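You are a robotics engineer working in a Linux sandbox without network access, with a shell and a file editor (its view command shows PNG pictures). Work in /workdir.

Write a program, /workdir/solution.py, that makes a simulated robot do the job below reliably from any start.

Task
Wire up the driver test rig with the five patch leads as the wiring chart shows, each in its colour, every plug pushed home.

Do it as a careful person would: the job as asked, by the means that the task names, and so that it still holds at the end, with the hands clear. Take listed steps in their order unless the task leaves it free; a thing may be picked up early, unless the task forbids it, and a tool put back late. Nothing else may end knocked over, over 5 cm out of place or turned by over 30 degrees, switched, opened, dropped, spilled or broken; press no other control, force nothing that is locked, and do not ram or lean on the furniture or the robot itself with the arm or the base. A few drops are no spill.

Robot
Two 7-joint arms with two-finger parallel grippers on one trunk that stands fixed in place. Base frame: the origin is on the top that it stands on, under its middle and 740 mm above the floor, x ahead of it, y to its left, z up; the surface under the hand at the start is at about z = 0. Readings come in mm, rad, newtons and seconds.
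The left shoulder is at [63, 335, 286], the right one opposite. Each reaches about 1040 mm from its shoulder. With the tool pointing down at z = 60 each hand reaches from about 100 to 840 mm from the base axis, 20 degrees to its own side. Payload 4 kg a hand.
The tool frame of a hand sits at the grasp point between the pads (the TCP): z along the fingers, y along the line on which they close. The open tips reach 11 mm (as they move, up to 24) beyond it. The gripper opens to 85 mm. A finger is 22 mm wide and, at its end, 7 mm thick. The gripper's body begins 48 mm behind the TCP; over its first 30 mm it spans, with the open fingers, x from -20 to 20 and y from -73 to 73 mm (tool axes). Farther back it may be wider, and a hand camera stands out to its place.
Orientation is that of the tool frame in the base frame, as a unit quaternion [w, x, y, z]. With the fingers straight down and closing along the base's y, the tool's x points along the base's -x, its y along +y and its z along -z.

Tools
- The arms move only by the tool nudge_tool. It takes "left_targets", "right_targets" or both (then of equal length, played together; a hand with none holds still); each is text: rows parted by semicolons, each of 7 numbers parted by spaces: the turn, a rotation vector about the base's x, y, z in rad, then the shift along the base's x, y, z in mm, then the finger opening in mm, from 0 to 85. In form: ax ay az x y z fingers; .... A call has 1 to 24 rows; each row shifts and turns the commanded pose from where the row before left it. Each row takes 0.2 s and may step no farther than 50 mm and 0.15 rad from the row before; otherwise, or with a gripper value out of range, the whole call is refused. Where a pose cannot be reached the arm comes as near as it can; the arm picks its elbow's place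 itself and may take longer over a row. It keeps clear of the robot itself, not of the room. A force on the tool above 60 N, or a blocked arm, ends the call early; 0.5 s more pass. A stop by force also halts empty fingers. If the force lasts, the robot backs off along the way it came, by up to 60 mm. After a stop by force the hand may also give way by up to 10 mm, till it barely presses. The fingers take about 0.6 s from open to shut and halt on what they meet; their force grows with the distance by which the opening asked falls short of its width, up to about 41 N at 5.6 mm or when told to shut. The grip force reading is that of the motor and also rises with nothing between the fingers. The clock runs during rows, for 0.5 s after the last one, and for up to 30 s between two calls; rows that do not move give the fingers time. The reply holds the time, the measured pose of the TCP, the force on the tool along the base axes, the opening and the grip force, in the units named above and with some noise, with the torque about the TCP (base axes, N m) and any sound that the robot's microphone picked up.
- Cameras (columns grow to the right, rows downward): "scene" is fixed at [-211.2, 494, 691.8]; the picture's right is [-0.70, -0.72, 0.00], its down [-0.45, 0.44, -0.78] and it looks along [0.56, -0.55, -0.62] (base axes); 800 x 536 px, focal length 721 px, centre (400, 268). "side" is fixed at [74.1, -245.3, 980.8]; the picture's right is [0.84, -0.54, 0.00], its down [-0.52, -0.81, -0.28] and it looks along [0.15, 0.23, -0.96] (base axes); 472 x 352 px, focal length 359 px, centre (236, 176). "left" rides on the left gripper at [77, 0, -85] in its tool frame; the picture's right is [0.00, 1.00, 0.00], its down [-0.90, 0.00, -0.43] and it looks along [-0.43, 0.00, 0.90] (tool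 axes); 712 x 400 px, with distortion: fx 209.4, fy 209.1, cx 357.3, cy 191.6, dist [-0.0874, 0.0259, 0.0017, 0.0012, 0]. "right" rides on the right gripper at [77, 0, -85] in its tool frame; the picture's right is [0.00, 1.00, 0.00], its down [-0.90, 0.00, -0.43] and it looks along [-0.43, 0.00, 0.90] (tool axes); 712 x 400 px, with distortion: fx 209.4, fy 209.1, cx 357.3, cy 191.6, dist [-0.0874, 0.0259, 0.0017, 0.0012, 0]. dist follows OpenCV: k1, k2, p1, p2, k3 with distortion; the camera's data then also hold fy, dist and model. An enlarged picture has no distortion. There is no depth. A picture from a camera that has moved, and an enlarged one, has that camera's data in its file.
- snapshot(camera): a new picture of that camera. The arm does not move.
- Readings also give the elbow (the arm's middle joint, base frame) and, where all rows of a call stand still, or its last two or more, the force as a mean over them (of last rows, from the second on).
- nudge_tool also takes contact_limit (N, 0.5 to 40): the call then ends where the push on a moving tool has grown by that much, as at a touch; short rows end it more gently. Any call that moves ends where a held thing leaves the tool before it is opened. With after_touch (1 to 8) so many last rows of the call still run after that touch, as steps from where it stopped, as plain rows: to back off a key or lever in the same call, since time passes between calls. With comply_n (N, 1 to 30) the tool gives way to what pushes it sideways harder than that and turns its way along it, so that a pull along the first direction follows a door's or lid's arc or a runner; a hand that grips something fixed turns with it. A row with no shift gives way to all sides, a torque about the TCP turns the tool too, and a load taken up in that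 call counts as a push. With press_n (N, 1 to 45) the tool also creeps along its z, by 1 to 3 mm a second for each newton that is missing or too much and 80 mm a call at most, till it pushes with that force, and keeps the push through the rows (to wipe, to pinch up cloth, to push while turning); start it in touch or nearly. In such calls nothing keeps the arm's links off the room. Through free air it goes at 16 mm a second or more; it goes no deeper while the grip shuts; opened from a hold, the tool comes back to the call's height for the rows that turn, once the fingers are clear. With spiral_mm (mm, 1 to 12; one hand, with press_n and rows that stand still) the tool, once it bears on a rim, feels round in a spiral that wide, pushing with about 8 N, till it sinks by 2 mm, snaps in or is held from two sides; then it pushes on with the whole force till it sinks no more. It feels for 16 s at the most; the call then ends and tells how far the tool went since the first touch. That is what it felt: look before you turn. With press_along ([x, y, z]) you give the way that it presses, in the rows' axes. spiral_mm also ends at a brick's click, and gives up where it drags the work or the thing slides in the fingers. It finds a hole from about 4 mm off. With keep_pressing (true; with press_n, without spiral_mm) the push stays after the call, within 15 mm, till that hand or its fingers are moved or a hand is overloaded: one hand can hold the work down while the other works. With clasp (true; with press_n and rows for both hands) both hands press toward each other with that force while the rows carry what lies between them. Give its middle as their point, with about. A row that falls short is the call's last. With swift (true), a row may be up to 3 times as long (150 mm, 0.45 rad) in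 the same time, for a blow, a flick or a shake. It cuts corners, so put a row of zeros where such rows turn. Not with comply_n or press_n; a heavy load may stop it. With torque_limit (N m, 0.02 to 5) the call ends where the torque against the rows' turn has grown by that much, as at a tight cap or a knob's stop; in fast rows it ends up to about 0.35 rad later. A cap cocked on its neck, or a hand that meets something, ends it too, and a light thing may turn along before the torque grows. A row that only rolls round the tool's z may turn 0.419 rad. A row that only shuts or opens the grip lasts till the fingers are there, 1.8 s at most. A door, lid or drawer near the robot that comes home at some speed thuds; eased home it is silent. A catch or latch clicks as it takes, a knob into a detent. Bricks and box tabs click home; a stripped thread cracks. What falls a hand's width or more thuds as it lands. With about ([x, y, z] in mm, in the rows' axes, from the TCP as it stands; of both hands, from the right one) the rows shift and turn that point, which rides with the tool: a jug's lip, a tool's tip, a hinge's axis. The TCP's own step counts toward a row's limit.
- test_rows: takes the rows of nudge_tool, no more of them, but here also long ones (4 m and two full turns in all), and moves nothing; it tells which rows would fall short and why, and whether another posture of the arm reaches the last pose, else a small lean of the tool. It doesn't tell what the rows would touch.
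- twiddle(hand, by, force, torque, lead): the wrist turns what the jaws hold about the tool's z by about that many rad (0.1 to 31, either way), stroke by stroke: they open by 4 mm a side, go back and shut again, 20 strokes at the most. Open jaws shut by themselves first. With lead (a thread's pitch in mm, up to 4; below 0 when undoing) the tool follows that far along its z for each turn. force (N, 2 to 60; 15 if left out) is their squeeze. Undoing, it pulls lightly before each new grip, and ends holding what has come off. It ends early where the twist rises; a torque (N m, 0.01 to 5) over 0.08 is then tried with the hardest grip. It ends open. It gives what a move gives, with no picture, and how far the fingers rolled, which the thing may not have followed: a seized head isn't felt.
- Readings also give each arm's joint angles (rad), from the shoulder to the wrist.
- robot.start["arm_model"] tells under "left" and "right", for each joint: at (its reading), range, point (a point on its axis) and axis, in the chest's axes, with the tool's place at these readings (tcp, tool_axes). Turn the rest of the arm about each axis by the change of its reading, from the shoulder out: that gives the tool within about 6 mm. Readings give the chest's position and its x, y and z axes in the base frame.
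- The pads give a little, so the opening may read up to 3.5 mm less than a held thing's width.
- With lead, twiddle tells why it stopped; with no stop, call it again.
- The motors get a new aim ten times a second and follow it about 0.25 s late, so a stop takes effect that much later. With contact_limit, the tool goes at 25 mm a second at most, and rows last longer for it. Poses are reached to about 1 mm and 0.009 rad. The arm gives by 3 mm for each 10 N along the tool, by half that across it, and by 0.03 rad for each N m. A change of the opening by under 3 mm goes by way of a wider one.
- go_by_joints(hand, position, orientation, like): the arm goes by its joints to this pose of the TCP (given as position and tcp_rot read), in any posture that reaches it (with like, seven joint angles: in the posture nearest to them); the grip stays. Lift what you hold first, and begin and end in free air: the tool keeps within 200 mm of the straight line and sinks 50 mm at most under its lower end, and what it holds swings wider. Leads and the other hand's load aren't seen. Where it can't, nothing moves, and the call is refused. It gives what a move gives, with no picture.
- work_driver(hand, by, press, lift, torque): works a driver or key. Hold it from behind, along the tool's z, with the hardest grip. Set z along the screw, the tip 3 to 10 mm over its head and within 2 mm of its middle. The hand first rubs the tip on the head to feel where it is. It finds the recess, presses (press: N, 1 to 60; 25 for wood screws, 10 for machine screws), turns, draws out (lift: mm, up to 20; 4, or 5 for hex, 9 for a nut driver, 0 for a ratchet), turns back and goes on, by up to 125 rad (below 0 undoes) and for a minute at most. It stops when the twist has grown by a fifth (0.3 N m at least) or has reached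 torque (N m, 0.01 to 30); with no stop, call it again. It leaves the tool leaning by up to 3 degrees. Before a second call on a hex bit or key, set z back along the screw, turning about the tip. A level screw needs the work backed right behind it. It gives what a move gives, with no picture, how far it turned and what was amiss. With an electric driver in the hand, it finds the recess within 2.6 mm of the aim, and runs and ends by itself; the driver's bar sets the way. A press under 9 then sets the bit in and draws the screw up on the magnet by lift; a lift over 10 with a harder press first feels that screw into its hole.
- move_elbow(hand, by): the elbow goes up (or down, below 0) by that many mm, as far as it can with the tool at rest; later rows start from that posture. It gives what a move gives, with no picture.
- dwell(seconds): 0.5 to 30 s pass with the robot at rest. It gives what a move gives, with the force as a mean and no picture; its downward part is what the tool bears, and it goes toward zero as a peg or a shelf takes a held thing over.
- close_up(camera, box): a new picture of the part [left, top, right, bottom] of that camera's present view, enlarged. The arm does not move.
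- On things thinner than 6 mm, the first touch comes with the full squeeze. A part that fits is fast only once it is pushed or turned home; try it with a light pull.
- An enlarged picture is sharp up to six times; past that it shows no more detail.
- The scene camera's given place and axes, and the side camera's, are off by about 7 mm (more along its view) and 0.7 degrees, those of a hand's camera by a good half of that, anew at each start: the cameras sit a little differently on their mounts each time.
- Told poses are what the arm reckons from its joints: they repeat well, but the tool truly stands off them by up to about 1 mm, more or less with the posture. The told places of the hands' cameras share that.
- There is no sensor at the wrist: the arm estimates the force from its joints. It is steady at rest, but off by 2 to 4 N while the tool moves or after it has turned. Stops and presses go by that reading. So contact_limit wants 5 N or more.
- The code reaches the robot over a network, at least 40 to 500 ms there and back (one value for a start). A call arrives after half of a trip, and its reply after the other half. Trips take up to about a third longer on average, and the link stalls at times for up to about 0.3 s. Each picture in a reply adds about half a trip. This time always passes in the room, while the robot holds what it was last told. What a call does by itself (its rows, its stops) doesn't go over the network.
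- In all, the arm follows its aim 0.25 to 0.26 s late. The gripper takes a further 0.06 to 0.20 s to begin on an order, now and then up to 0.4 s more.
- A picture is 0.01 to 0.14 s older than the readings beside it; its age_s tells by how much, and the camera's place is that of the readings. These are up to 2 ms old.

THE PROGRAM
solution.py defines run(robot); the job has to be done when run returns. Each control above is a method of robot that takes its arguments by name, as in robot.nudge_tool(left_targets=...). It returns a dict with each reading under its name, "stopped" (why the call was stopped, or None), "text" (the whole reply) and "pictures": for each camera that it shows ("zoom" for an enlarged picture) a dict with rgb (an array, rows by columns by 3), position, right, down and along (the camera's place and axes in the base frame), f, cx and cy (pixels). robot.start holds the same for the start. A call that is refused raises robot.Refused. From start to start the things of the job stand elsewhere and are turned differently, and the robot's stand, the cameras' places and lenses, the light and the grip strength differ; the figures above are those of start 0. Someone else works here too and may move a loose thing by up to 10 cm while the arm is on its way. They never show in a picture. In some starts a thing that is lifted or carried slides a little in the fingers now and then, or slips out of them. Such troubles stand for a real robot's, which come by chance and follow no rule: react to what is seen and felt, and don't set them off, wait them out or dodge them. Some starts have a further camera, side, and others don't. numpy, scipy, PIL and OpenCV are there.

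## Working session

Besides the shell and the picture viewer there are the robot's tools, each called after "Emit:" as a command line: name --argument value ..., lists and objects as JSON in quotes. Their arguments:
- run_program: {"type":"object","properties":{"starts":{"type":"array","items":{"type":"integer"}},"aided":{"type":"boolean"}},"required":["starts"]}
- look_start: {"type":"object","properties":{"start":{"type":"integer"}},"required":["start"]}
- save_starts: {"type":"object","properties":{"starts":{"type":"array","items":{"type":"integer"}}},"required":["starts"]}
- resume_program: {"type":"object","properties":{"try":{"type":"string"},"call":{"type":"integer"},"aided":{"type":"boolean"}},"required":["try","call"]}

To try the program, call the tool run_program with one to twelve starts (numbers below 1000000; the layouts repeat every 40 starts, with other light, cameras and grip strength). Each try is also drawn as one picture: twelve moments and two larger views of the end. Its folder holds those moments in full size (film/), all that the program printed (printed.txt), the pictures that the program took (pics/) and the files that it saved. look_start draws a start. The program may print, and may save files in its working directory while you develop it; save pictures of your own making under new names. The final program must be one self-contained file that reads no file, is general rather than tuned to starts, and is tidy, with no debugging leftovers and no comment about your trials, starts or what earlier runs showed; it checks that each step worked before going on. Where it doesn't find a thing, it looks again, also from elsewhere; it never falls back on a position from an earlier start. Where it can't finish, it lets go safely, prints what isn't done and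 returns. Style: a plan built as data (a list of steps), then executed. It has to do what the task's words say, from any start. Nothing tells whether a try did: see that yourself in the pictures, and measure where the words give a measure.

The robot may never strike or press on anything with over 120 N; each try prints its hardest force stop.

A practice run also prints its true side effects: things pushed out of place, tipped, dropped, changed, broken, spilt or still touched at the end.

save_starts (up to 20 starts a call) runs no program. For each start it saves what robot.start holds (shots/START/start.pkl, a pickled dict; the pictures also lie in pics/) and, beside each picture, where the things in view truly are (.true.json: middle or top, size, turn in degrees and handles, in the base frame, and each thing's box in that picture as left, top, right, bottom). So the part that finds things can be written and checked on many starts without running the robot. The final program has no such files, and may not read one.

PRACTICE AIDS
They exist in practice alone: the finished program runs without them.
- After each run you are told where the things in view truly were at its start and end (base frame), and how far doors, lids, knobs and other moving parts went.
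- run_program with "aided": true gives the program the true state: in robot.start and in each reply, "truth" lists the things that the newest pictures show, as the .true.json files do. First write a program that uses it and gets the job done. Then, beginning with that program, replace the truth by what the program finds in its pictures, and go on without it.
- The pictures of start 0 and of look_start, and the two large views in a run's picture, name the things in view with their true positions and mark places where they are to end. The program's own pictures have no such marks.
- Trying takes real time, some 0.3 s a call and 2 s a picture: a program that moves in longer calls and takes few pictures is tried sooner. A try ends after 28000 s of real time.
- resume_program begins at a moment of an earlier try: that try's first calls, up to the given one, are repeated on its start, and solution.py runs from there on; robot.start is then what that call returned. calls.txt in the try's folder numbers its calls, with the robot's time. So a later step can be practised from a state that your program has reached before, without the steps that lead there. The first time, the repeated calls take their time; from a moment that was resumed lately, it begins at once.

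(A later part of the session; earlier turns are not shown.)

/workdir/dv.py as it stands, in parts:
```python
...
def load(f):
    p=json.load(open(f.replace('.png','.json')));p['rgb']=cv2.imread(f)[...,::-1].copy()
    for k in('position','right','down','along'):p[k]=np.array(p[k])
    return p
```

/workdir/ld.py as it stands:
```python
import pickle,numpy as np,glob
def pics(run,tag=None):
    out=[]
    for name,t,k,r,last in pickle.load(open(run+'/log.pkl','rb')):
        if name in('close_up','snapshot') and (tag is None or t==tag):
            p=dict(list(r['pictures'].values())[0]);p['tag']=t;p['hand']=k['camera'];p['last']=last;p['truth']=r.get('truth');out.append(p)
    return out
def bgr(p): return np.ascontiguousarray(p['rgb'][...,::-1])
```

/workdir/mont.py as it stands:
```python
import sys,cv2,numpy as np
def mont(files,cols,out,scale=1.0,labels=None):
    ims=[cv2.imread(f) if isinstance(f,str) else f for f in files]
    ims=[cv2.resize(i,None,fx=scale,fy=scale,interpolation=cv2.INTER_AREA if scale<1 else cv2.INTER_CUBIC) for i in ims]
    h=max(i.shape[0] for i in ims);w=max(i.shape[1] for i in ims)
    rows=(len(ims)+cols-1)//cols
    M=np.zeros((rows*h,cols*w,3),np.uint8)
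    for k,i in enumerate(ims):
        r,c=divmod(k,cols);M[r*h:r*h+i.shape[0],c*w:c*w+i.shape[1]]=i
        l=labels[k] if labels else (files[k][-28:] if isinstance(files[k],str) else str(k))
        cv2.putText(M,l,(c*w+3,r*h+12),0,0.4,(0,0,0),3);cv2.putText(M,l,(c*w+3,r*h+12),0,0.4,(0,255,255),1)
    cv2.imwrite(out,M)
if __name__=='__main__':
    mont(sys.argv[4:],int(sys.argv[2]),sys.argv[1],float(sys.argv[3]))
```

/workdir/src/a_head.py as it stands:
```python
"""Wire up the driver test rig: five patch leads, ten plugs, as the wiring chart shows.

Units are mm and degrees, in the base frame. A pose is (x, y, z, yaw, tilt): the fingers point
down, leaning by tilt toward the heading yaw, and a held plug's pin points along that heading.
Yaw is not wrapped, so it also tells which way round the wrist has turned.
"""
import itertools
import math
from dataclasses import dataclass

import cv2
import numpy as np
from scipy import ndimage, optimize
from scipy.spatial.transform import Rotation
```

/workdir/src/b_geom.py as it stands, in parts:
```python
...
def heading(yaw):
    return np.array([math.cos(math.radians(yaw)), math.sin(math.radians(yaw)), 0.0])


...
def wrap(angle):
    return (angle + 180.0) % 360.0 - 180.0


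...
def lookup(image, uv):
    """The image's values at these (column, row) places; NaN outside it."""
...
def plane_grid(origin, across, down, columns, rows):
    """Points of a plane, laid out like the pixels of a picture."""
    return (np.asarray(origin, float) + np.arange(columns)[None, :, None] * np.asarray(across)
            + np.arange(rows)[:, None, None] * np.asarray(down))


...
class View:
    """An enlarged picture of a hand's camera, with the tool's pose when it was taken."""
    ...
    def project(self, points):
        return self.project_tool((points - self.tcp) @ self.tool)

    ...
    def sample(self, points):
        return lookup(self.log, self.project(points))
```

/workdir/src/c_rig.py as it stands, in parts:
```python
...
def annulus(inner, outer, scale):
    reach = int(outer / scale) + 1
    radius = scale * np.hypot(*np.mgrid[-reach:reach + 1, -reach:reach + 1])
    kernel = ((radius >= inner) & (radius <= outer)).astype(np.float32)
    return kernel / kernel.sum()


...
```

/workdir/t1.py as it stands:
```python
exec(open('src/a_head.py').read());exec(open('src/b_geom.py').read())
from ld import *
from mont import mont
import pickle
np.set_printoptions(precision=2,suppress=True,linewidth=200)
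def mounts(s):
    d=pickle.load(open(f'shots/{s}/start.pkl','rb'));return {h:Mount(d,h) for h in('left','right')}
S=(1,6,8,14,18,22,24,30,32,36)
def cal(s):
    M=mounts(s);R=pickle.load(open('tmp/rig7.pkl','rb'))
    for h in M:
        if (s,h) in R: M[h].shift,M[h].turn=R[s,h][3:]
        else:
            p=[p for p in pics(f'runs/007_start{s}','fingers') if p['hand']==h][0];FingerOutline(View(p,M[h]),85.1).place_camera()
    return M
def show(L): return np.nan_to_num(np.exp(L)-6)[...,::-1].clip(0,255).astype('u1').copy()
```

View /workdir/tmp/m.png

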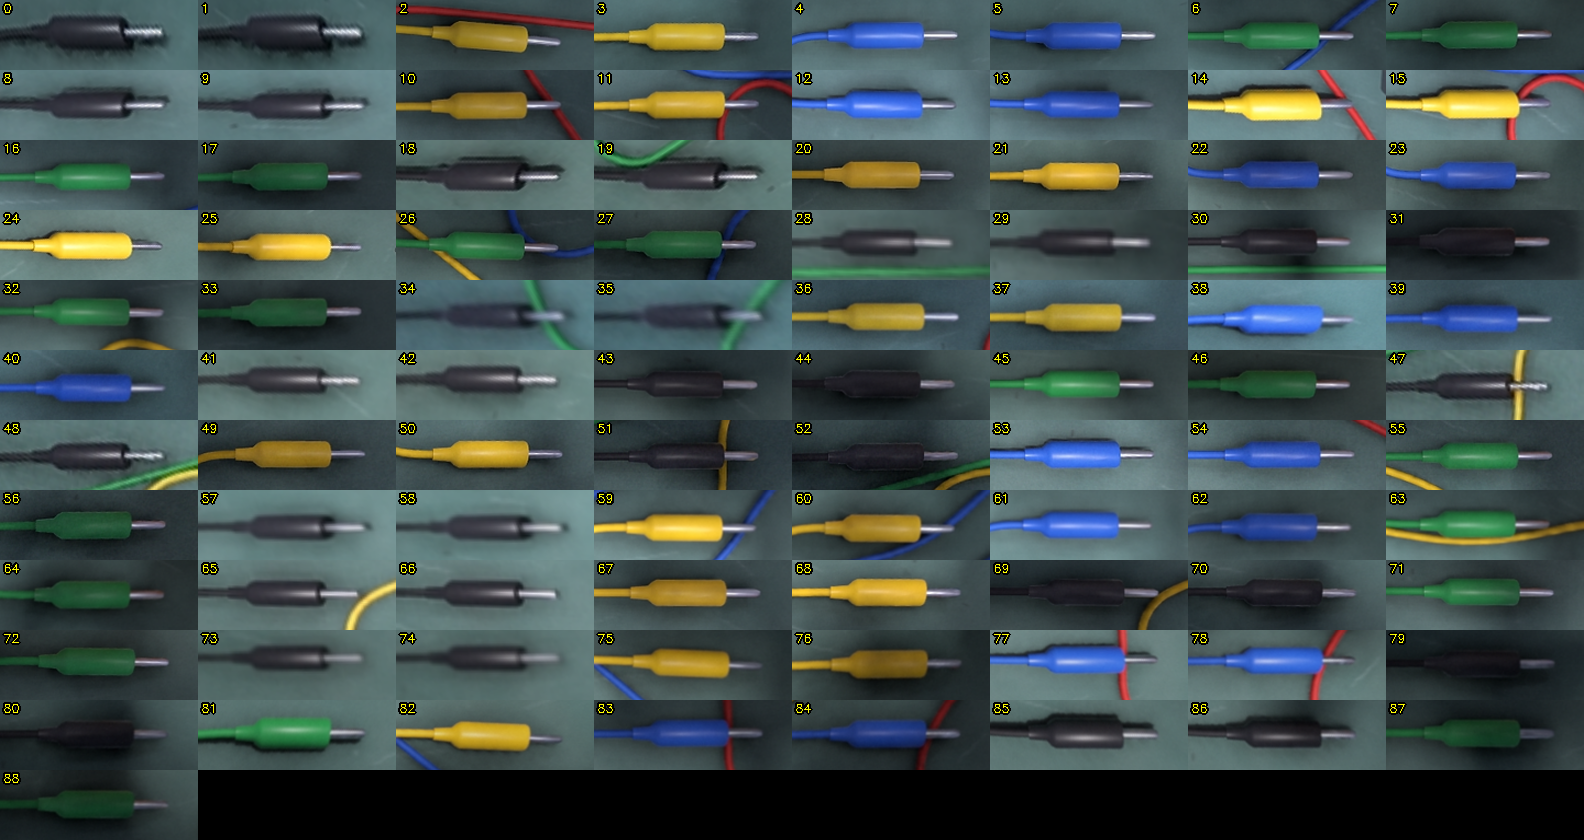

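```bash
cd /workdir; cat > src/d_bench.py <<'E'

# ---------------------------------------------------------------- the leads on the bench

# Each colour's log(red / green) and log(blue / green), less those of the bench mat.
COLOURS = {"red": (1.33, 0.03), "yellow": (0.35, -0.98), "blue": (-0.25, 0.67), "green": (-0.64, -0.46),
           "black": (0.21, 0.13)}
# A plug along its axis, from its middle: the barrel's two ends, the pin's tip, the end of the cable sleeve.
BARREL_FRONT, BARREL_REAR, PIN_TIP, SLEEVE_END = 13.5, -17.5, 29.5, -29.5
BARREL_RADIUS, PIN_RADIUS = 6.0, 2.0


def chroma(log):
    return np.stack([log[..., 0] - log[..., 1], log[..., 2] - log[..., 1]], -1)


def ramp(value, low, high):
    return np.clip((value - low) / (high - low), 0.0, 1.0)


def tint(shade, colour):
    """How much, from 0 to 1, these chromas are of that colour."""
    aim = np.array(COLOURS[colour], np.float32)
    size = float(np.linalg.norm(aim))
    along, across = shade @ (aim / size), np.abs(shade @ (np.array([-aim[1], aim[0]]) / size))
    if colour == "black":
        return ramp(along, 0.04, 0.16) * ramp(along + across, 0.7, 0.5) * ramp(across, 0.25, 0.15)
    return ramp(along / size, 0.25, 0.7) * ramp(across / np.maximum(along, 0.05), 0.6, 0.35)


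def patch(along, across, step=1.5):
    """Points that fill a rectangle."""
    sides = [np.linspace(low, high, max(2, round((high - low) / step) + 1)) for low, high in (along, across)]
    return np.array(list(itertools.product(*sides)))


def mirrored(points):
    return np.vstack([points, points * [1, -1]])


def placed(points, places, yaws):
    """Points given along and across a thing, for each of its places and headings."""
    angles = np.radians(yaws)[..., None]
    cos, sin = np.cos(angles), np.sin(angles)
    turned = np.stack([cos * points[:, 0] - sin * points[:, 1], sin * points[:, 0] + cos * points[:, 1]], -1)
    return np.asarray(places)[..., None, :2] + turned


@dataclass
class Plug:
    colour: str
    place: np.ndarray
    yaw: float
    score: float


class TopView:
    """The bench from above at the height of a lying plug, with a map for each colour and one for bare metal."""

    BARREL = patch((BARREL_REAR + 1, BARREL_FRONT - 1), (-4.7, 4.7), 1.9)
    FLANKS = mirrored(np.vstack([patch((BARREL_REAR, BARREL_FRONT), (7.3, 8.8), 2), patch((-30, -24), (5, 8), 2)]))
    AHEAD = patch((BARREL_FRONT + 2, BARREL_FRONT + 7), (-5, 5))
    SLEEVE = patch((-34, -20), (-1, 1))
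    PIN = patch((BARREL_FRONT + 4, PIN_TIP - 1), (-0.8, 0.8))

    def __init__(self, views, low, high, scale, on_bench):
        self.low, self.scale = np.array(low, float), scale
        columns, rows = (int((high[k] - low[k]) / scale) for k in (0, 1))
        self.grid = plane_grid((*low, BARREL_RADIUS), (scale, 0, 0), (0, scale, 0), columns, rows)
        open_bench = on_bench(self.grid)
        self.seen = np.zeros((rows, columns), bool)
        shade, light = np.zeros((rows, columns, 2), np.float32), np.zeros((rows, columns), np.float32)
        slant = np.full((rows, columns), np.inf)
        for view in views:
            log = view.sample(self.grid)
            shown = np.isfinite(log[..., 0])
            if np.sum(shown & open_bench) < 500:
                continue
            log = np.where(shown[..., None], log - np.median(log[shown & open_bench], 0), 0)
            off_middle = np.abs(view.project(self.grid)[..., 0] - view.rgb.shape[1] / 2)
            use = shown & (off_middle < slant)
            slant[use], shade[use], light[use] = off_middle[use], chroma(log)[use], log.mean(2)[use]
            self.seen |= shown
        self.seen &= open_bench
        coarse = cv2.resize(np.clip(128 + 60 * light, 0, 255).astype(np.uint8), None, fx=scale / 2, fy=scale / 2)
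        light -= (cv2.resize(cv2.medianBlur(coarse, 19), (columns, rows)).astype(np.float32) - 128) / 60
        self.maps = {colour: tint(shade, colour) * self.seen for colour in COLOURS}
        neutral = self.maps["black"]
        self.metal = neutral * ramp(light, -0.1, 0.2)
        self.maps["black"] = (0.6 * neutral + 0.4 * (neutral > 0.2) * ramp(light, -0.1, -0.35)) * ramp(light, 0.1, -0.15)
        self.things = np.maximum.reduce(list(self.maps.values()))

    def at(self, layer, points):
        return np.nan_to_num(lookup(layer.astype(np.float32, copy=False), (points[..., :2] - self.low) / self.scale))

    def likeness(self, colour, places, yaws):
        def mean(layer, points):
            return self.at(layer, placed(points, places, yaws)).mean(-1)
        own = self.maps[colour]
        return (mean(own, self.BARREL) - 0.6 * mean(own, self.FLANKS) - 0.4 * mean(own, self.AHEAD)
                + 0.25 * mean(own, self.SLEEVE) + 0.25 * mean(self.metal, self.PIN))

    def plugs(self, colour):
        """The plugs of that colour, the clearest first."""
        thick = cv2.filter2D(self.maps[colour], -1, annulus(0, 5, self.scale))
        seeds = (thick > 0.5) & (thick == ndimage.maximum_filter(thick, int(9 / self.scale)))
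        order = np.argsort(-thick[seeds])
        found, tried = [], np.zeros((0, 2))
        for seed in self.grid[seeds][order][:, :2]:
            if len(tried) < 60 and np.all(np.linalg.norm(tried - seed, axis=1) > 8):
                tried = np.vstack([tried, seed])
                found.append(self.best_plug(colour, seed))
        kept = []
        for plug in sorted(found, key=lambda plug: -plug.score):
            if plug.score > 0.62 and not any(self.overlap(plug, other) for other in kept):
                kept.append(plug)
        return kept

    @staticmethod
    def overlap(one, other):
        offset = one.place - other.place
        return abs(offset @ heading(other.yaw)[:2]) < 28 and abs(offset @ heading(other.yaw + 90)[:2]) < 9

    def best_plug(self, colour, seed):
        yaws, slides = (np.ravel(a) for a in np.meshgrid(np.arange(0.0, 360, 10), np.arange(-12.0, 17, 3)))
        places = seed + slides[:, None] * np.c_[np.cos(np.radians(yaws)), np.sin(np.radians(yaws))]
        best = self.likeness(colour, places, yaws).argmax()
        pose = np.array([*places[best], yaws[best]])
        around = np.array(list(itertools.product((0, -1, 1), repeat=3))) * [1, 1, 3]
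        for step in (1.5, 1.5, 0.8, 0.8, 0.4, 0.4, 0.2):
            poses = pose + step * around
            scores = self.likeness(colour, poses[:, :2], poses[:, 2])
            pose = poses[scores.argmax()]
        return Plug(colour, pose[:2], wrap(pose[2]), float(scores.max()))

E
cat > t6.py <<'E'
exec(open('t1.py').read());exec(open('src/c_rig.py').read());exec(open('src/d_bench.py').read())
import time,collections
ims=[];E=collections.defaultdict(list)
for s in S:
  M=cal(s);P=pics(f'runs/007_start{s}');T=[t for p in P[:2] for t in p['truth']]
  ch=[t for p in P for t in p['truth'] if t['name']=='wiring chart'][0]['centre']
  R=pickle.load(open('tmp/rig7.pkl','rb'));o=R[s,'right'][0]
  def onb(g): return (g[...,0]<o[0]-6)&(np.hypot(g[...,0]-60,abs(g[...,1])-330)>55)&(np.hypot(g[...,0],g[...,1])>70)&(g[...,1]>o[1]-580)&(g[...,1]<o[1]+400)
  for tag,V in [('over',[View(p,M['left']) for p in P if p['tag']=='over'])]+[('hover',[View(p,M['left'])]) for p in P if p['tag']=='hover']:
    t0=time.process_time()
    if tag=='over': tv=TopView(V,(20,o[1]-580),(o[0],o[1]+420),1.,onb)
    else: c=V[0].tcp[:2]+V[0].tool[:2,0]*25;tv=TopView(V,c-70,c+70,.5,onb)
    out=[]
    for col in COLOURS:
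      for pl in tv.plugs(col):
        t=min([t for t in T if t['name']==col+' banana plug'],key=lambda t:np.linalg.norm(t['centre'][:2]-pl.place));e=pl.place-t['centre'][:2];ey=wrap(pl.yaw-t['yaw']-90)
        if np.linalg.norm(e)>6 or abs(ey)>12: print('  BAD',s,tag,pl,e,ey)
        else: E[tag,col].append([e@heading(pl.yaw)[:2],e@heading(pl.yaw+90)[:2],ey,pl.score])
        out.append(pl)
    if tag=='over':
      print(s,len(out),'%.1fs'%(time.process_time()-t0))
      im=np.zeros(tv.seen.shape+(3,))
      for col,b in zip(COLOURS,[(0,0,255),(0,255,255),(255,90,0),(0,255,0),(170,170,170)]): im+=tv.maps[col][...,None]*b
      im+=tv.metal[...,None]*(255,0,255)
      ims.append(np.ascontiguousarray(im.clip(0,255).astype('u1').transpose(1,0,2)[::-1,::-1]))
for k,v in E.items(): v=np.array(v);print(k,len(v),v.mean(0),v.std(0),v[:,3].min().round(2))
mont(ims[:8],2,'tmp/m.png',.8)
E
python3 t6.py
```

```text
  BAD 1 over Plug(colour='red', place=array([164.32, -60.77]), yaw=np.float64(-97.60000000000002), score=0.6294841766357422) [ -10.68 -167.77] 176.39999999999998
  BAD 1 over Plug(colour='yellow', place=array([ 157.34, -185.76]), yaw=np.float64(-78.80000000000001), score=0.6404294371604919) [  -1.66 -171.76] -159.8
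  BAD 1 over Plug(colour='yellow', place=array([ 191.6 , -187.83]), yaw=np.float64(-105.60000000000002), score=0.6306968927383423) [ -12.4  -172.83] 167.39999999999998
  BAD 1 over Plug(colour='blue', place=array([365.8 , -73.62]), yaw=np.float64(-151.8), score=0.7100016474723816) [  45.8  -114.62] 100.19999999999999
  BAD 1 over Plug(colour='blue', place=array([322.79, -16.82]), yaw=np.float64(30.599999999999994), score=0.6542580127716064) [  2.79 -57.82] -77.4
  BAD 1 over Plug(colour='blue', place=array([330.  ,   1.38]), yaw=np.float64(-77.40000000000003), score=0.6527706384658813) [ 10.   -39.62] 174.59999999999997
  BAD 1 over Plug(colour='blue', place=array([332.1 , -83.42]), yaw=np.float64(18.400000000000006), score=0.6516604423522949) [  12.1  -124.42] -89.6
  BAD 1 over Plug(colour='blue', place=array([400.5 , -23.12]), yaw=np.float64(-53.599999999999966), score=0.6493450999259949) [ 40.5  -77.12] -161.59999999999997
  BAD 1 over Plug(colour='green', place=array([ 292.83, -265.03]), yaw=np.float64(-123.69999999999999), score=0.6913660764694214) [ -81.17 -148.03] 174.3
  BAD 1 over Plug(colour='green', place=array([ 257.6 , -244.92]), yaw=np.float64(-113.10000000000002), score=0.6432884931564331) [ -80.4  -146.92] -174.10000000000002
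  BAD 1 over Plug(colour='black', place=array([ 316.6 , -407.53]), yaw=np.float64(-114.30000000000001), score=0.7151778936386108) [-15.4  -26.53] -168.3
1 21 0.6s
  BAD 1 hover Plug(colour='yellow', place=array([153.15, -71.28]), yaw=np.float64(-95.10000000000002), score=0.6544075012207031) [ -5.85 -57.28] -176.10000000000002
  BAD 1 hover Plug(colour='yellow', place=array([199.35, -71.28]), yaw=np.float64(-93.89999999999998), score=0.6543970704078674) [ -4.65 -56.28] 179.10000000000002
  BAD 1 hover Plug(colour='blue', place=array([364.28, -74.36]), yaw=np.float64(-155.10000000000002), score=0.6706318259239197) [  44.28 -115.36] 96.89999999999998
6 10 0.5s
  BAD 6 hover Plug(colour='red', place=array([200.79,  73.82]), yaw=np.float64(127.60000000000002), score=0.6318049430847168) [  62.79 -102.18] 29.600000000000023
  BAD 6 hover Plug(colour='blue', place=array([220.04,   3.94]), yaw=np.float64(-103.70000000000005), score=0.6457586288452148) [ -47.96 -164.06] -171.70000000000005
  BAD 8 over Plug(colour='red', place=array([47.85, 67.36]), yaw=np.float64(-106.70000000000005), score=0.6359326839447021) [ -51.15 -152.64] -177.70000000000005
  BAD 8 over Plug(colour='yellow', place=array([ 158.4 , -102.21]), yaw=np.float64(-72.0), score=0.7248291969299316) [ 13.4  -27.21] 168.0
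  BAD 8 over Plug(colour='yellow', place=array([ 244.7, -155.8]), yaw=np.float64(120.0), score=0.6525067687034607) [  62.7 -101.8] 0.0
  BAD 8 over Plug(colour='yellow', place=array([ 265.67, -202.69]), yaw=np.float64(-70.0), score=0.6471293568611145) [  83.67 -148.69] 170.0
  BAD 8 over Plug(colour='yellow', place=array([ 223. , -212.6]), yaw=np.float64(-63.30000000000001), score=0.6459389328956604) [  78.  -137.6] 176.7
  BAD 8 over Plug(colour='yellow', place=array([ 224.8 , -123.31]), yaw=np.float64(-56.69999999999999), score=0.6256346702575684) [ 42.8  -69.31] -176.7
  BAD 8 over Plug(colour='blue', place=array([238.9, -71.6]), yaw=np.float64(-114.89999999999998), score=0.6264641880989075) [ -55.1 -107.6] -172.89999999999998
  BAD 8 over Plug(colour='blue', place=array([238.3,   7.7]), yaw=np.float64(118.19999999999999), score=0.6259833574295044) [-19.7 -50.3] 60.19999999999999
  BAD 8 over Plug(colour='blue', place=array([252.2 , -19.51]), yaw=np.float64(-60.0), score=0.623955488204956) [-41.8  -55.51] -118.0
  BAD 8 over Plug(colour='blue', place=array([279.  , -19.41]), yaw=np.float64(145.5), score=0.6235302686691284) [-15.   -55.41] 87.5
  BAD 8 over Plug(colour='green', place=array([ 237.74, -284.34]), yaw=np.float64(-83.30000000000001), score=0.6757543683052063) [ -40.26 -166.34] -166.3
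8 21 0.5s
  BAD 8 hover Plug(colour='yellow', place=array([ 209.67, -100.38]), yaw=np.float64(-59.400000000000034), score=0.6436681747436523) [ 27.67 -46.38] -179.40000000000003
  BAD 8 hover Plug(colour='yellow', place=array([ 178.17, -133.78]), yaw=np.float64(-61.50000000000006), score=0.6297639608383179) [ 33.17 -58.78] 178.49999999999994
  BAD 8 hover Plug(colour='blue', place=array([238.69, -76.08]), yaw=np.float64(-115.5), score=0.6500983834266663) [ -55.31 -112.08] -173.5
  BAD 14 over Plug(colour='red', place=array([175.32, 340.33]), yaw=np.float64(-86.59999999999991), score=0.7290343642234802) [  5.32 -29.67] 169.4000000000001
  BAD 14 over Plug(colour='yellow', place=array([171.9 , 178.79]), yaw=np.float64(-82.29999999999995), score=0.6918702125549316) [  7.9  -30.21] 167.70000000000005
  BAD 14 over Plug(colour='blue', place=array([310.12, 267.33]), yaw=np.float64(-70.40000000000003), score=0.667048454284668) [  7.12 -32.67] -168.40000000000003
  BAD 14 over Plug(colour='blue', place=array([326.3 , 131.54]), yaw=np.float64(-84.5), score=0.662937343120575) [  23.3  -168.46] 177.5
  BAD 14 over Plug(colour='blue', place=array([286.37, 122.83]), yaw=np.float64(-75.09999999999997), score=0.6289412975311279) [  25.37 -171.17] -173.09999999999997
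14 15 0.5s
  BAD 14 hover Plug(colour='green', place=array([275.72, -14.77]), yaw=np.float64(83.69999999999999), score=0.6418711543083191) [ -0.28 -37.77] -2.3000000000000114
  BAD 14 hover Plug(colour='green', place=array([234.92, -14.97]), yaw=np.float64(81.0), score=0.633669376373291) [  0.92 -40.97] -4.0
  BAD 14 hover Plug(colour='black', place=array([ 323.12, -125.77]), yaw=np.float64(-87.29999999999995), score=0.6440417170524597) [ -0.88 -53.77] -174.29999999999995
  BAD 14 hover Plug(colour='black', place=array([ 281.52, -128.07]), yaw=np.float64(-91.80000000000001), score=0.6276478171348572) [ -0.48 -58.07] -178.8
  BAD 18 over Plug(colour='red', place=array([107.8 , 149.24]), yaw=np.float64(-73.79999999999995), score=0.6394931077957153) [ 11.8  -30.76] 169.20000000000005
  BAD 18 over Plug(colour='blue', place=array([365.3 , -17.37]), yaw=np.float64(-98.60000000000002), score=0.7141432762145996) [ -9.7  -28.37] -166.60000000000002
  BAD 18 over Plug(colour='green', place=array([ 369.7 , -336.36]), yaw=np.float64(-121.20000000000005), score=0.7583584785461426) [   5.7  -130.36] 149.79999999999995
  BAD 18 over Plug(colour='green', place=array([ 301.34, -348.05]), yaw=np.float64(-47.00000000000006), score=0.6565179228782654) [ -20.66 -143.05] -136.00000000000006
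  BAD 18 over Plug(colour='green', place=array([ 316.92, -249.9 ]), yaw=np.float64(-99.69999999999999), score=0.6534818410873413) [ -5.08 -44.9 ] 171.3
18 15 0.5s
  BAD 22 over Plug(colour='blue', place=array([284.9 , 165.24]), yaw=np.float64(-75.60000000000008), score=0.7197254300117493) [  3.9  -31.76] -167.60000000000008
  BAD 22 over Plug(colour='blue', place=array([328.34,  26.05]), yaw=np.float64(-93.10000000000002), score=0.696082353591919) [   5.34 -171.95] 174.89999999999998
  BAD 22 over Plug(colour='blue', place=array([291.6 ,  20.84]), yaw=np.float64(-76.30000000000001), score=0.6917234659194946) [  10.6  -176.16] -168.3
  BAD 22 over Plug(colour='green', place=array([ 375.73, -186.74]), yaw=np.float64(-103.10000000000002), score=0.6467255353927612) [ -14.27 -172.74] 170.89999999999998
  BAD 22 over Plug(colour='green', place=array([ 336.5 , -178.76]), yaw=np.float64(-91.19999999999999), score=0.6327919960021973) [ -11.5  -166.76] -177.2
22 15 0.5s
  BAD 24 over Plug(colour='red', place=array([420.06, 154.81]), yaw=np.float64(-77.89999999999998), score=0.6695584058761597) [  49.06 -164.19] 174.10000000000002
  BAD 24 over Plug(colour='red', place=array([382.75, 142.04]), yaw=np.float64(-65.5), score=0.639045000076294) [  51.75 -164.96] -173.5
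  BAD 24 over Plug(colour='yellow', place=array([204.9, -25.8]), yaw=np.float64(-65.10000000000002), score=0.708788275718689) [ 15.9 -26.8] 171.89999999999998
  BAD 24 over Plug(colour='yellow', place=array([ 249.12, -144.19]), yaw=np.float64(-10.599999999999909), score=0.6669636964797974) [  95.12 -122.19] -133.5999999999999
  BAD 24 over Plug(colour='yellow', place=array([ 276.38, -125.46]), yaw=np.float64(-95.5), score=0.6658438444137573) [  87.38 -126.46] 141.5
  BAD 24 over Plug(colour='yellow', place=array([221.24, -38.51]), yaw=np.float64(-46.099999999999966), score=0.6311103105545044) [ 32.24 -39.51] -169.09999999999997
  BAD 24 over Plug(colour='blue', place=array([305.32,  22.98]), yaw=np.float64(-101.19999999999999), score=0.6513122916221619) [ -30.68 -163.02] 179.8
  BAD 24 over Plug(colour='blue', place=array([264.88,  22.05]), yaw=np.float64(-88.69999999999999), score=0.6331875920295715) [ -30.12 -172.95] -167.7
  BAD 24 over Plug(colour='green', place=array([ 248.8, -249.9]), yaw=np.float64(-133.89999999999998), score=0.7233834266662598) [ -93.2 -148.9] 166.10000000000002
  BAD 24 over Plug(colour='green', place=array([ 220.2, -225.2]), yaw=np.float64(-114.30000000000001), score=0.6403800249099731) [ -85.8 -145.2] -174.3
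24 20 0.6s
  BAD 24 hover Plug(colour='yellow', place=array([ 276.86, -124.24]), yaw=np.float64(-95.5), score=0.7561682462692261) [  87.86 -125.24] 141.5
  BAD 24 hover Plug(colour='yellow', place=array([ 213.79, -138.49]), yaw=np.float64(-12.100000000000023), score=0.6981468796730042) [  59.79 -116.49] -135.10000000000002
  BAD 24 hover Plug(colour='green', place=array([ 293.1 , -101.72]), yaw=np.float64(59.400000000000006), score=0.7140209674835205) [-12.9  -21.72] -0.5999999999999943
  BAD 24 hover Plug(colour='black', place=array([ 250.74, -213.42]), yaw=np.float64(-107.19999999999999), score=0.6285866498947144) [-17.26 -43.42] 179.8
  BAD 24 hover Plug(colour='red', place=array([393.92, 242.6 ]), yaw=np.float64(109.39999999999998), score=0.6773014664649963) [ 22.92 -76.4 ] 1.3999999999999773
  BAD 30 over Plug(colour='yellow', place=array([ 312.23, -169.07]), yaw=np.float64(-109.39999999999998), score=0.6405198574066162) [ -22.77 -153.07] 163.60000000000002
  BAD 30 over Plug(colour='yellow', place=array([ 325.43, -126.29]), yaw=np.float64(73.30000000000001), score=0.629261314868927) [  -9.57 -110.29] -13.699999999999989
  BAD 30 over Plug(colour='blue', place=array([389.89,  21.31]), yaw=np.float64(-126.69999999999999), score=0.8048304319381714) [ 27.89 -66.69] 132.3
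  BAD 30 over Plug(colour='blue', place=array([349.66,  20.31]), yaw=np.float64(-130.0), score=0.7372139692306519) [-12.34 -67.69] 129.0
  BAD 30 over Plug(colour='blue', place=array([409.4 ,  61.61]), yaw=np.float64(-73.10000000000002), score=0.7085171341896057) [  5.4  -34.39] -174.10000000000002
  BAD 30 over Plug(colour='blue', place=array([320.91,  -1.68]), yaw=np.float64(47.900000000000006), score=0.6925538778305054) [-41.09 -89.68] -53.099999999999994
  BAD 30 over Plug(colour='blue', place=array([367.8 , -10.71]), yaw=np.float64(64.9), score=0.6732285022735596) [  5.8  -98.71] -36.099999999999994
  BAD 30 over Plug(colour='green', place=array([ 312.1 , -296.89]), yaw=np.float64(-118.19999999999999), score=0.6259499192237854) [ -64.9  -151.89] 179.8
30 18 0.4s
  BAD 30 hover Plug(colour='blue', place=array([368.11, -13.  ]), yaw=np.float64(67.30000000000001), score=0.6805001497268677) [   6.11 -101.  ] -33.69999999999999
  BAD 32 over Plug(colour='yellow', place=array([220.57, -96.72]), yaw=np.float64(-105.5), score=0.7056023478507996) [ -50.43 -152.72] -175.5
  BAD 32 over Plug(colour='blue', place=array([295.72, 187.3 ]), yaw=np.float64(-86.59999999999997), score=0.7182215452194214) [  4.72 -29.7 ] 169.40000000000003
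  BAD 32 over Plug(colour='blue', place=array([371.78,  61.96]), yaw=np.float64(-80.0), score=0.6924953460693359) [  39.78 -166.04] 176.0
  BAD 32 over Plug(colour='blue', place=array([331.63,  52.68]), yaw=np.float64(-72.10000000000002), score=0.6750043034553528) [  40.63 -164.32] -176.10000000000002
  BAD 32 over Plug(colour='green', place=array([ 406.  , -246.32]), yaw=np.float64(-90.0), score=0.6379510164260864) [  31.   -169.32] 169.0
  BAD 32 over Plug(colour='green', place=array([ 368.1 , -250.12]), yaw=np.float64(-73.10000000000002), score=0.6261219382286072) [  34.1  -165.12] -174.10000000000002
32 16 0.5s
  BAD 36 over Plug(colour='red', place=array([231.95, 191.93]), yaw=np.float64(169.39999999999998), score=0.6621378660202026) [ 29.95 -52.07] 64.39999999999998
  BAD 36 over Plug(colour='red', place=array([273.66, 181.31]), yaw=np.float64(-14.299999999999955), score=0.6530084609985352) [ 71.66 -62.69] -119.29999999999995
  BAD 36 over Plug(colour='yellow', place=array([368.68, -37.7 ]), yaw=np.float64(-101.19999999999999), score=0.7586284875869751) [  -7.32 -134.7 ] 169.8
  BAD 36 over Plug(colour='yellow', place=array([376.4 ,   5.25]), yaw=np.float64(-91.19999999999999), score=0.7331628799438477) [  0.4  -91.75] 179.8
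  BAD 36 over Plug(colour='yellow', place=array([326.2 ,  -6.75]), yaw=np.float64(-91.19999999999999), score=0.6864514946937561) [  -4.8  -109.75] -174.2
  BAD 36 over Plug(colour='yellow', place=array([318.7 , -64.05]), yaw=np.float64(-93.59999999999997), score=0.6538804769515991) [ -12.3  -167.05] -176.59999999999997
  BAD 36 over Plug(colour='blue', place=array([319.7 ,  69.85]), yaw=np.float64(-57.30000000000001), score=0.7583938241004944) [ 34.7  -47.15] 178.7
  BAD 36 over Plug(colour='blue', place=array([362.2 ,   1.55]), yaw=np.float64(-57.60000000000002), score=0.7127630114555359) [  77.2  -115.45] 178.39999999999998
  BAD 36 over Plug(colour='blue', place=array([342.7 ,  33.64]), yaw=np.float64(120.60000000000002), score=0.71038419008255) [ 57.7  -83.36] -3.3999999999999773
  BAD 36 over Plug(colour='blue', place=array([310.7 ,  -6.75]), yaw=np.float64(-57.30000000000001), score=0.6968380212783813) [ 60.7  -99.75] -176.3
  BAD 36 over Plug(colour='green', place=array([ 349.2 , -173.27]), yaw=np.float64(-61.0), score=0.6584073305130005) [ 17.2  -30.27] -170.0
36 21 0.5s
  BAD 36 hover Plug(colour='blue', place=array([264.5 ,  76.21]), yaw=np.float64(115.5), score=0.7188328504562378) [ 14.5  -16.79] -3.5
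  BAD 36 hover Plug(colour='blue', place=array([280.8,  45.5]), yaw=np.float64(-60.0), score=0.6765761971473694) [ 30.8 -47.5] -179.0
  BAD 36 hover Plug(colour='blue', place=array([318.9 ,  71.81]), yaw=np.float64(-56.10000000000002), score=0.6515122056007385) [ 33.9  -45.19] 179.89999999999998
  BAD 36 hover Plug(colour='green', place=array([ 395.9 , -193.06]), yaw=np.float64(-69.40000000000003), score=0.6389467716217041) [ 23.9  -64.06] -178.40000000000003
  BAD 36 hover Plug(colour='black', place=array([ 272.77, -196.86]), yaw=np.float64(-96.89999999999998), score=0.7510018348693848) [  1.77 -36.86] 172.10000000000002
('over', 'red') 20 [-0.71 -0.58  0.17  1.39] [0.94 1.18 0.66 0.04] 1.28
('over', 'yellow') 20 [-1.5  -0.47  0.48  1.38] [0.55 1.45 1.14 0.06] 1.27
('over', 'blue') 20 [-1.28 -0.31 -0.02  1.4 ] [1.28 1.2  0.4  0.04] 1.29
('over', 'green') 20 [-2.28 -0.55 -0.39  1.38] [0.89 1.19 0.73 0.04] 1.29
('over', 'black') 20 [-1.55 -0.85  0.12  1.22] [1.33 1.33 0.41 0.06] 1.06
('hover', 'yellow') 18 [-0.02 -0.2   0.64  1.45] [1.04 0.94 1.68 0.13] 0.99
('hover', 'blue') 15 [-0.09 -0.17  0.01  1.45] [0.76 0.88 0.35 0.06] 1.32
('hover', 'green') 18 [-0.44 -0.43  0.34  1.46] [1.01 0.76 0.49 0.02] 1.43
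('hover', 'black') 11 [ 0.18 -0.71  0.11  1.1 ] [1.26 0.67 1.04 0.18] 0.66
```

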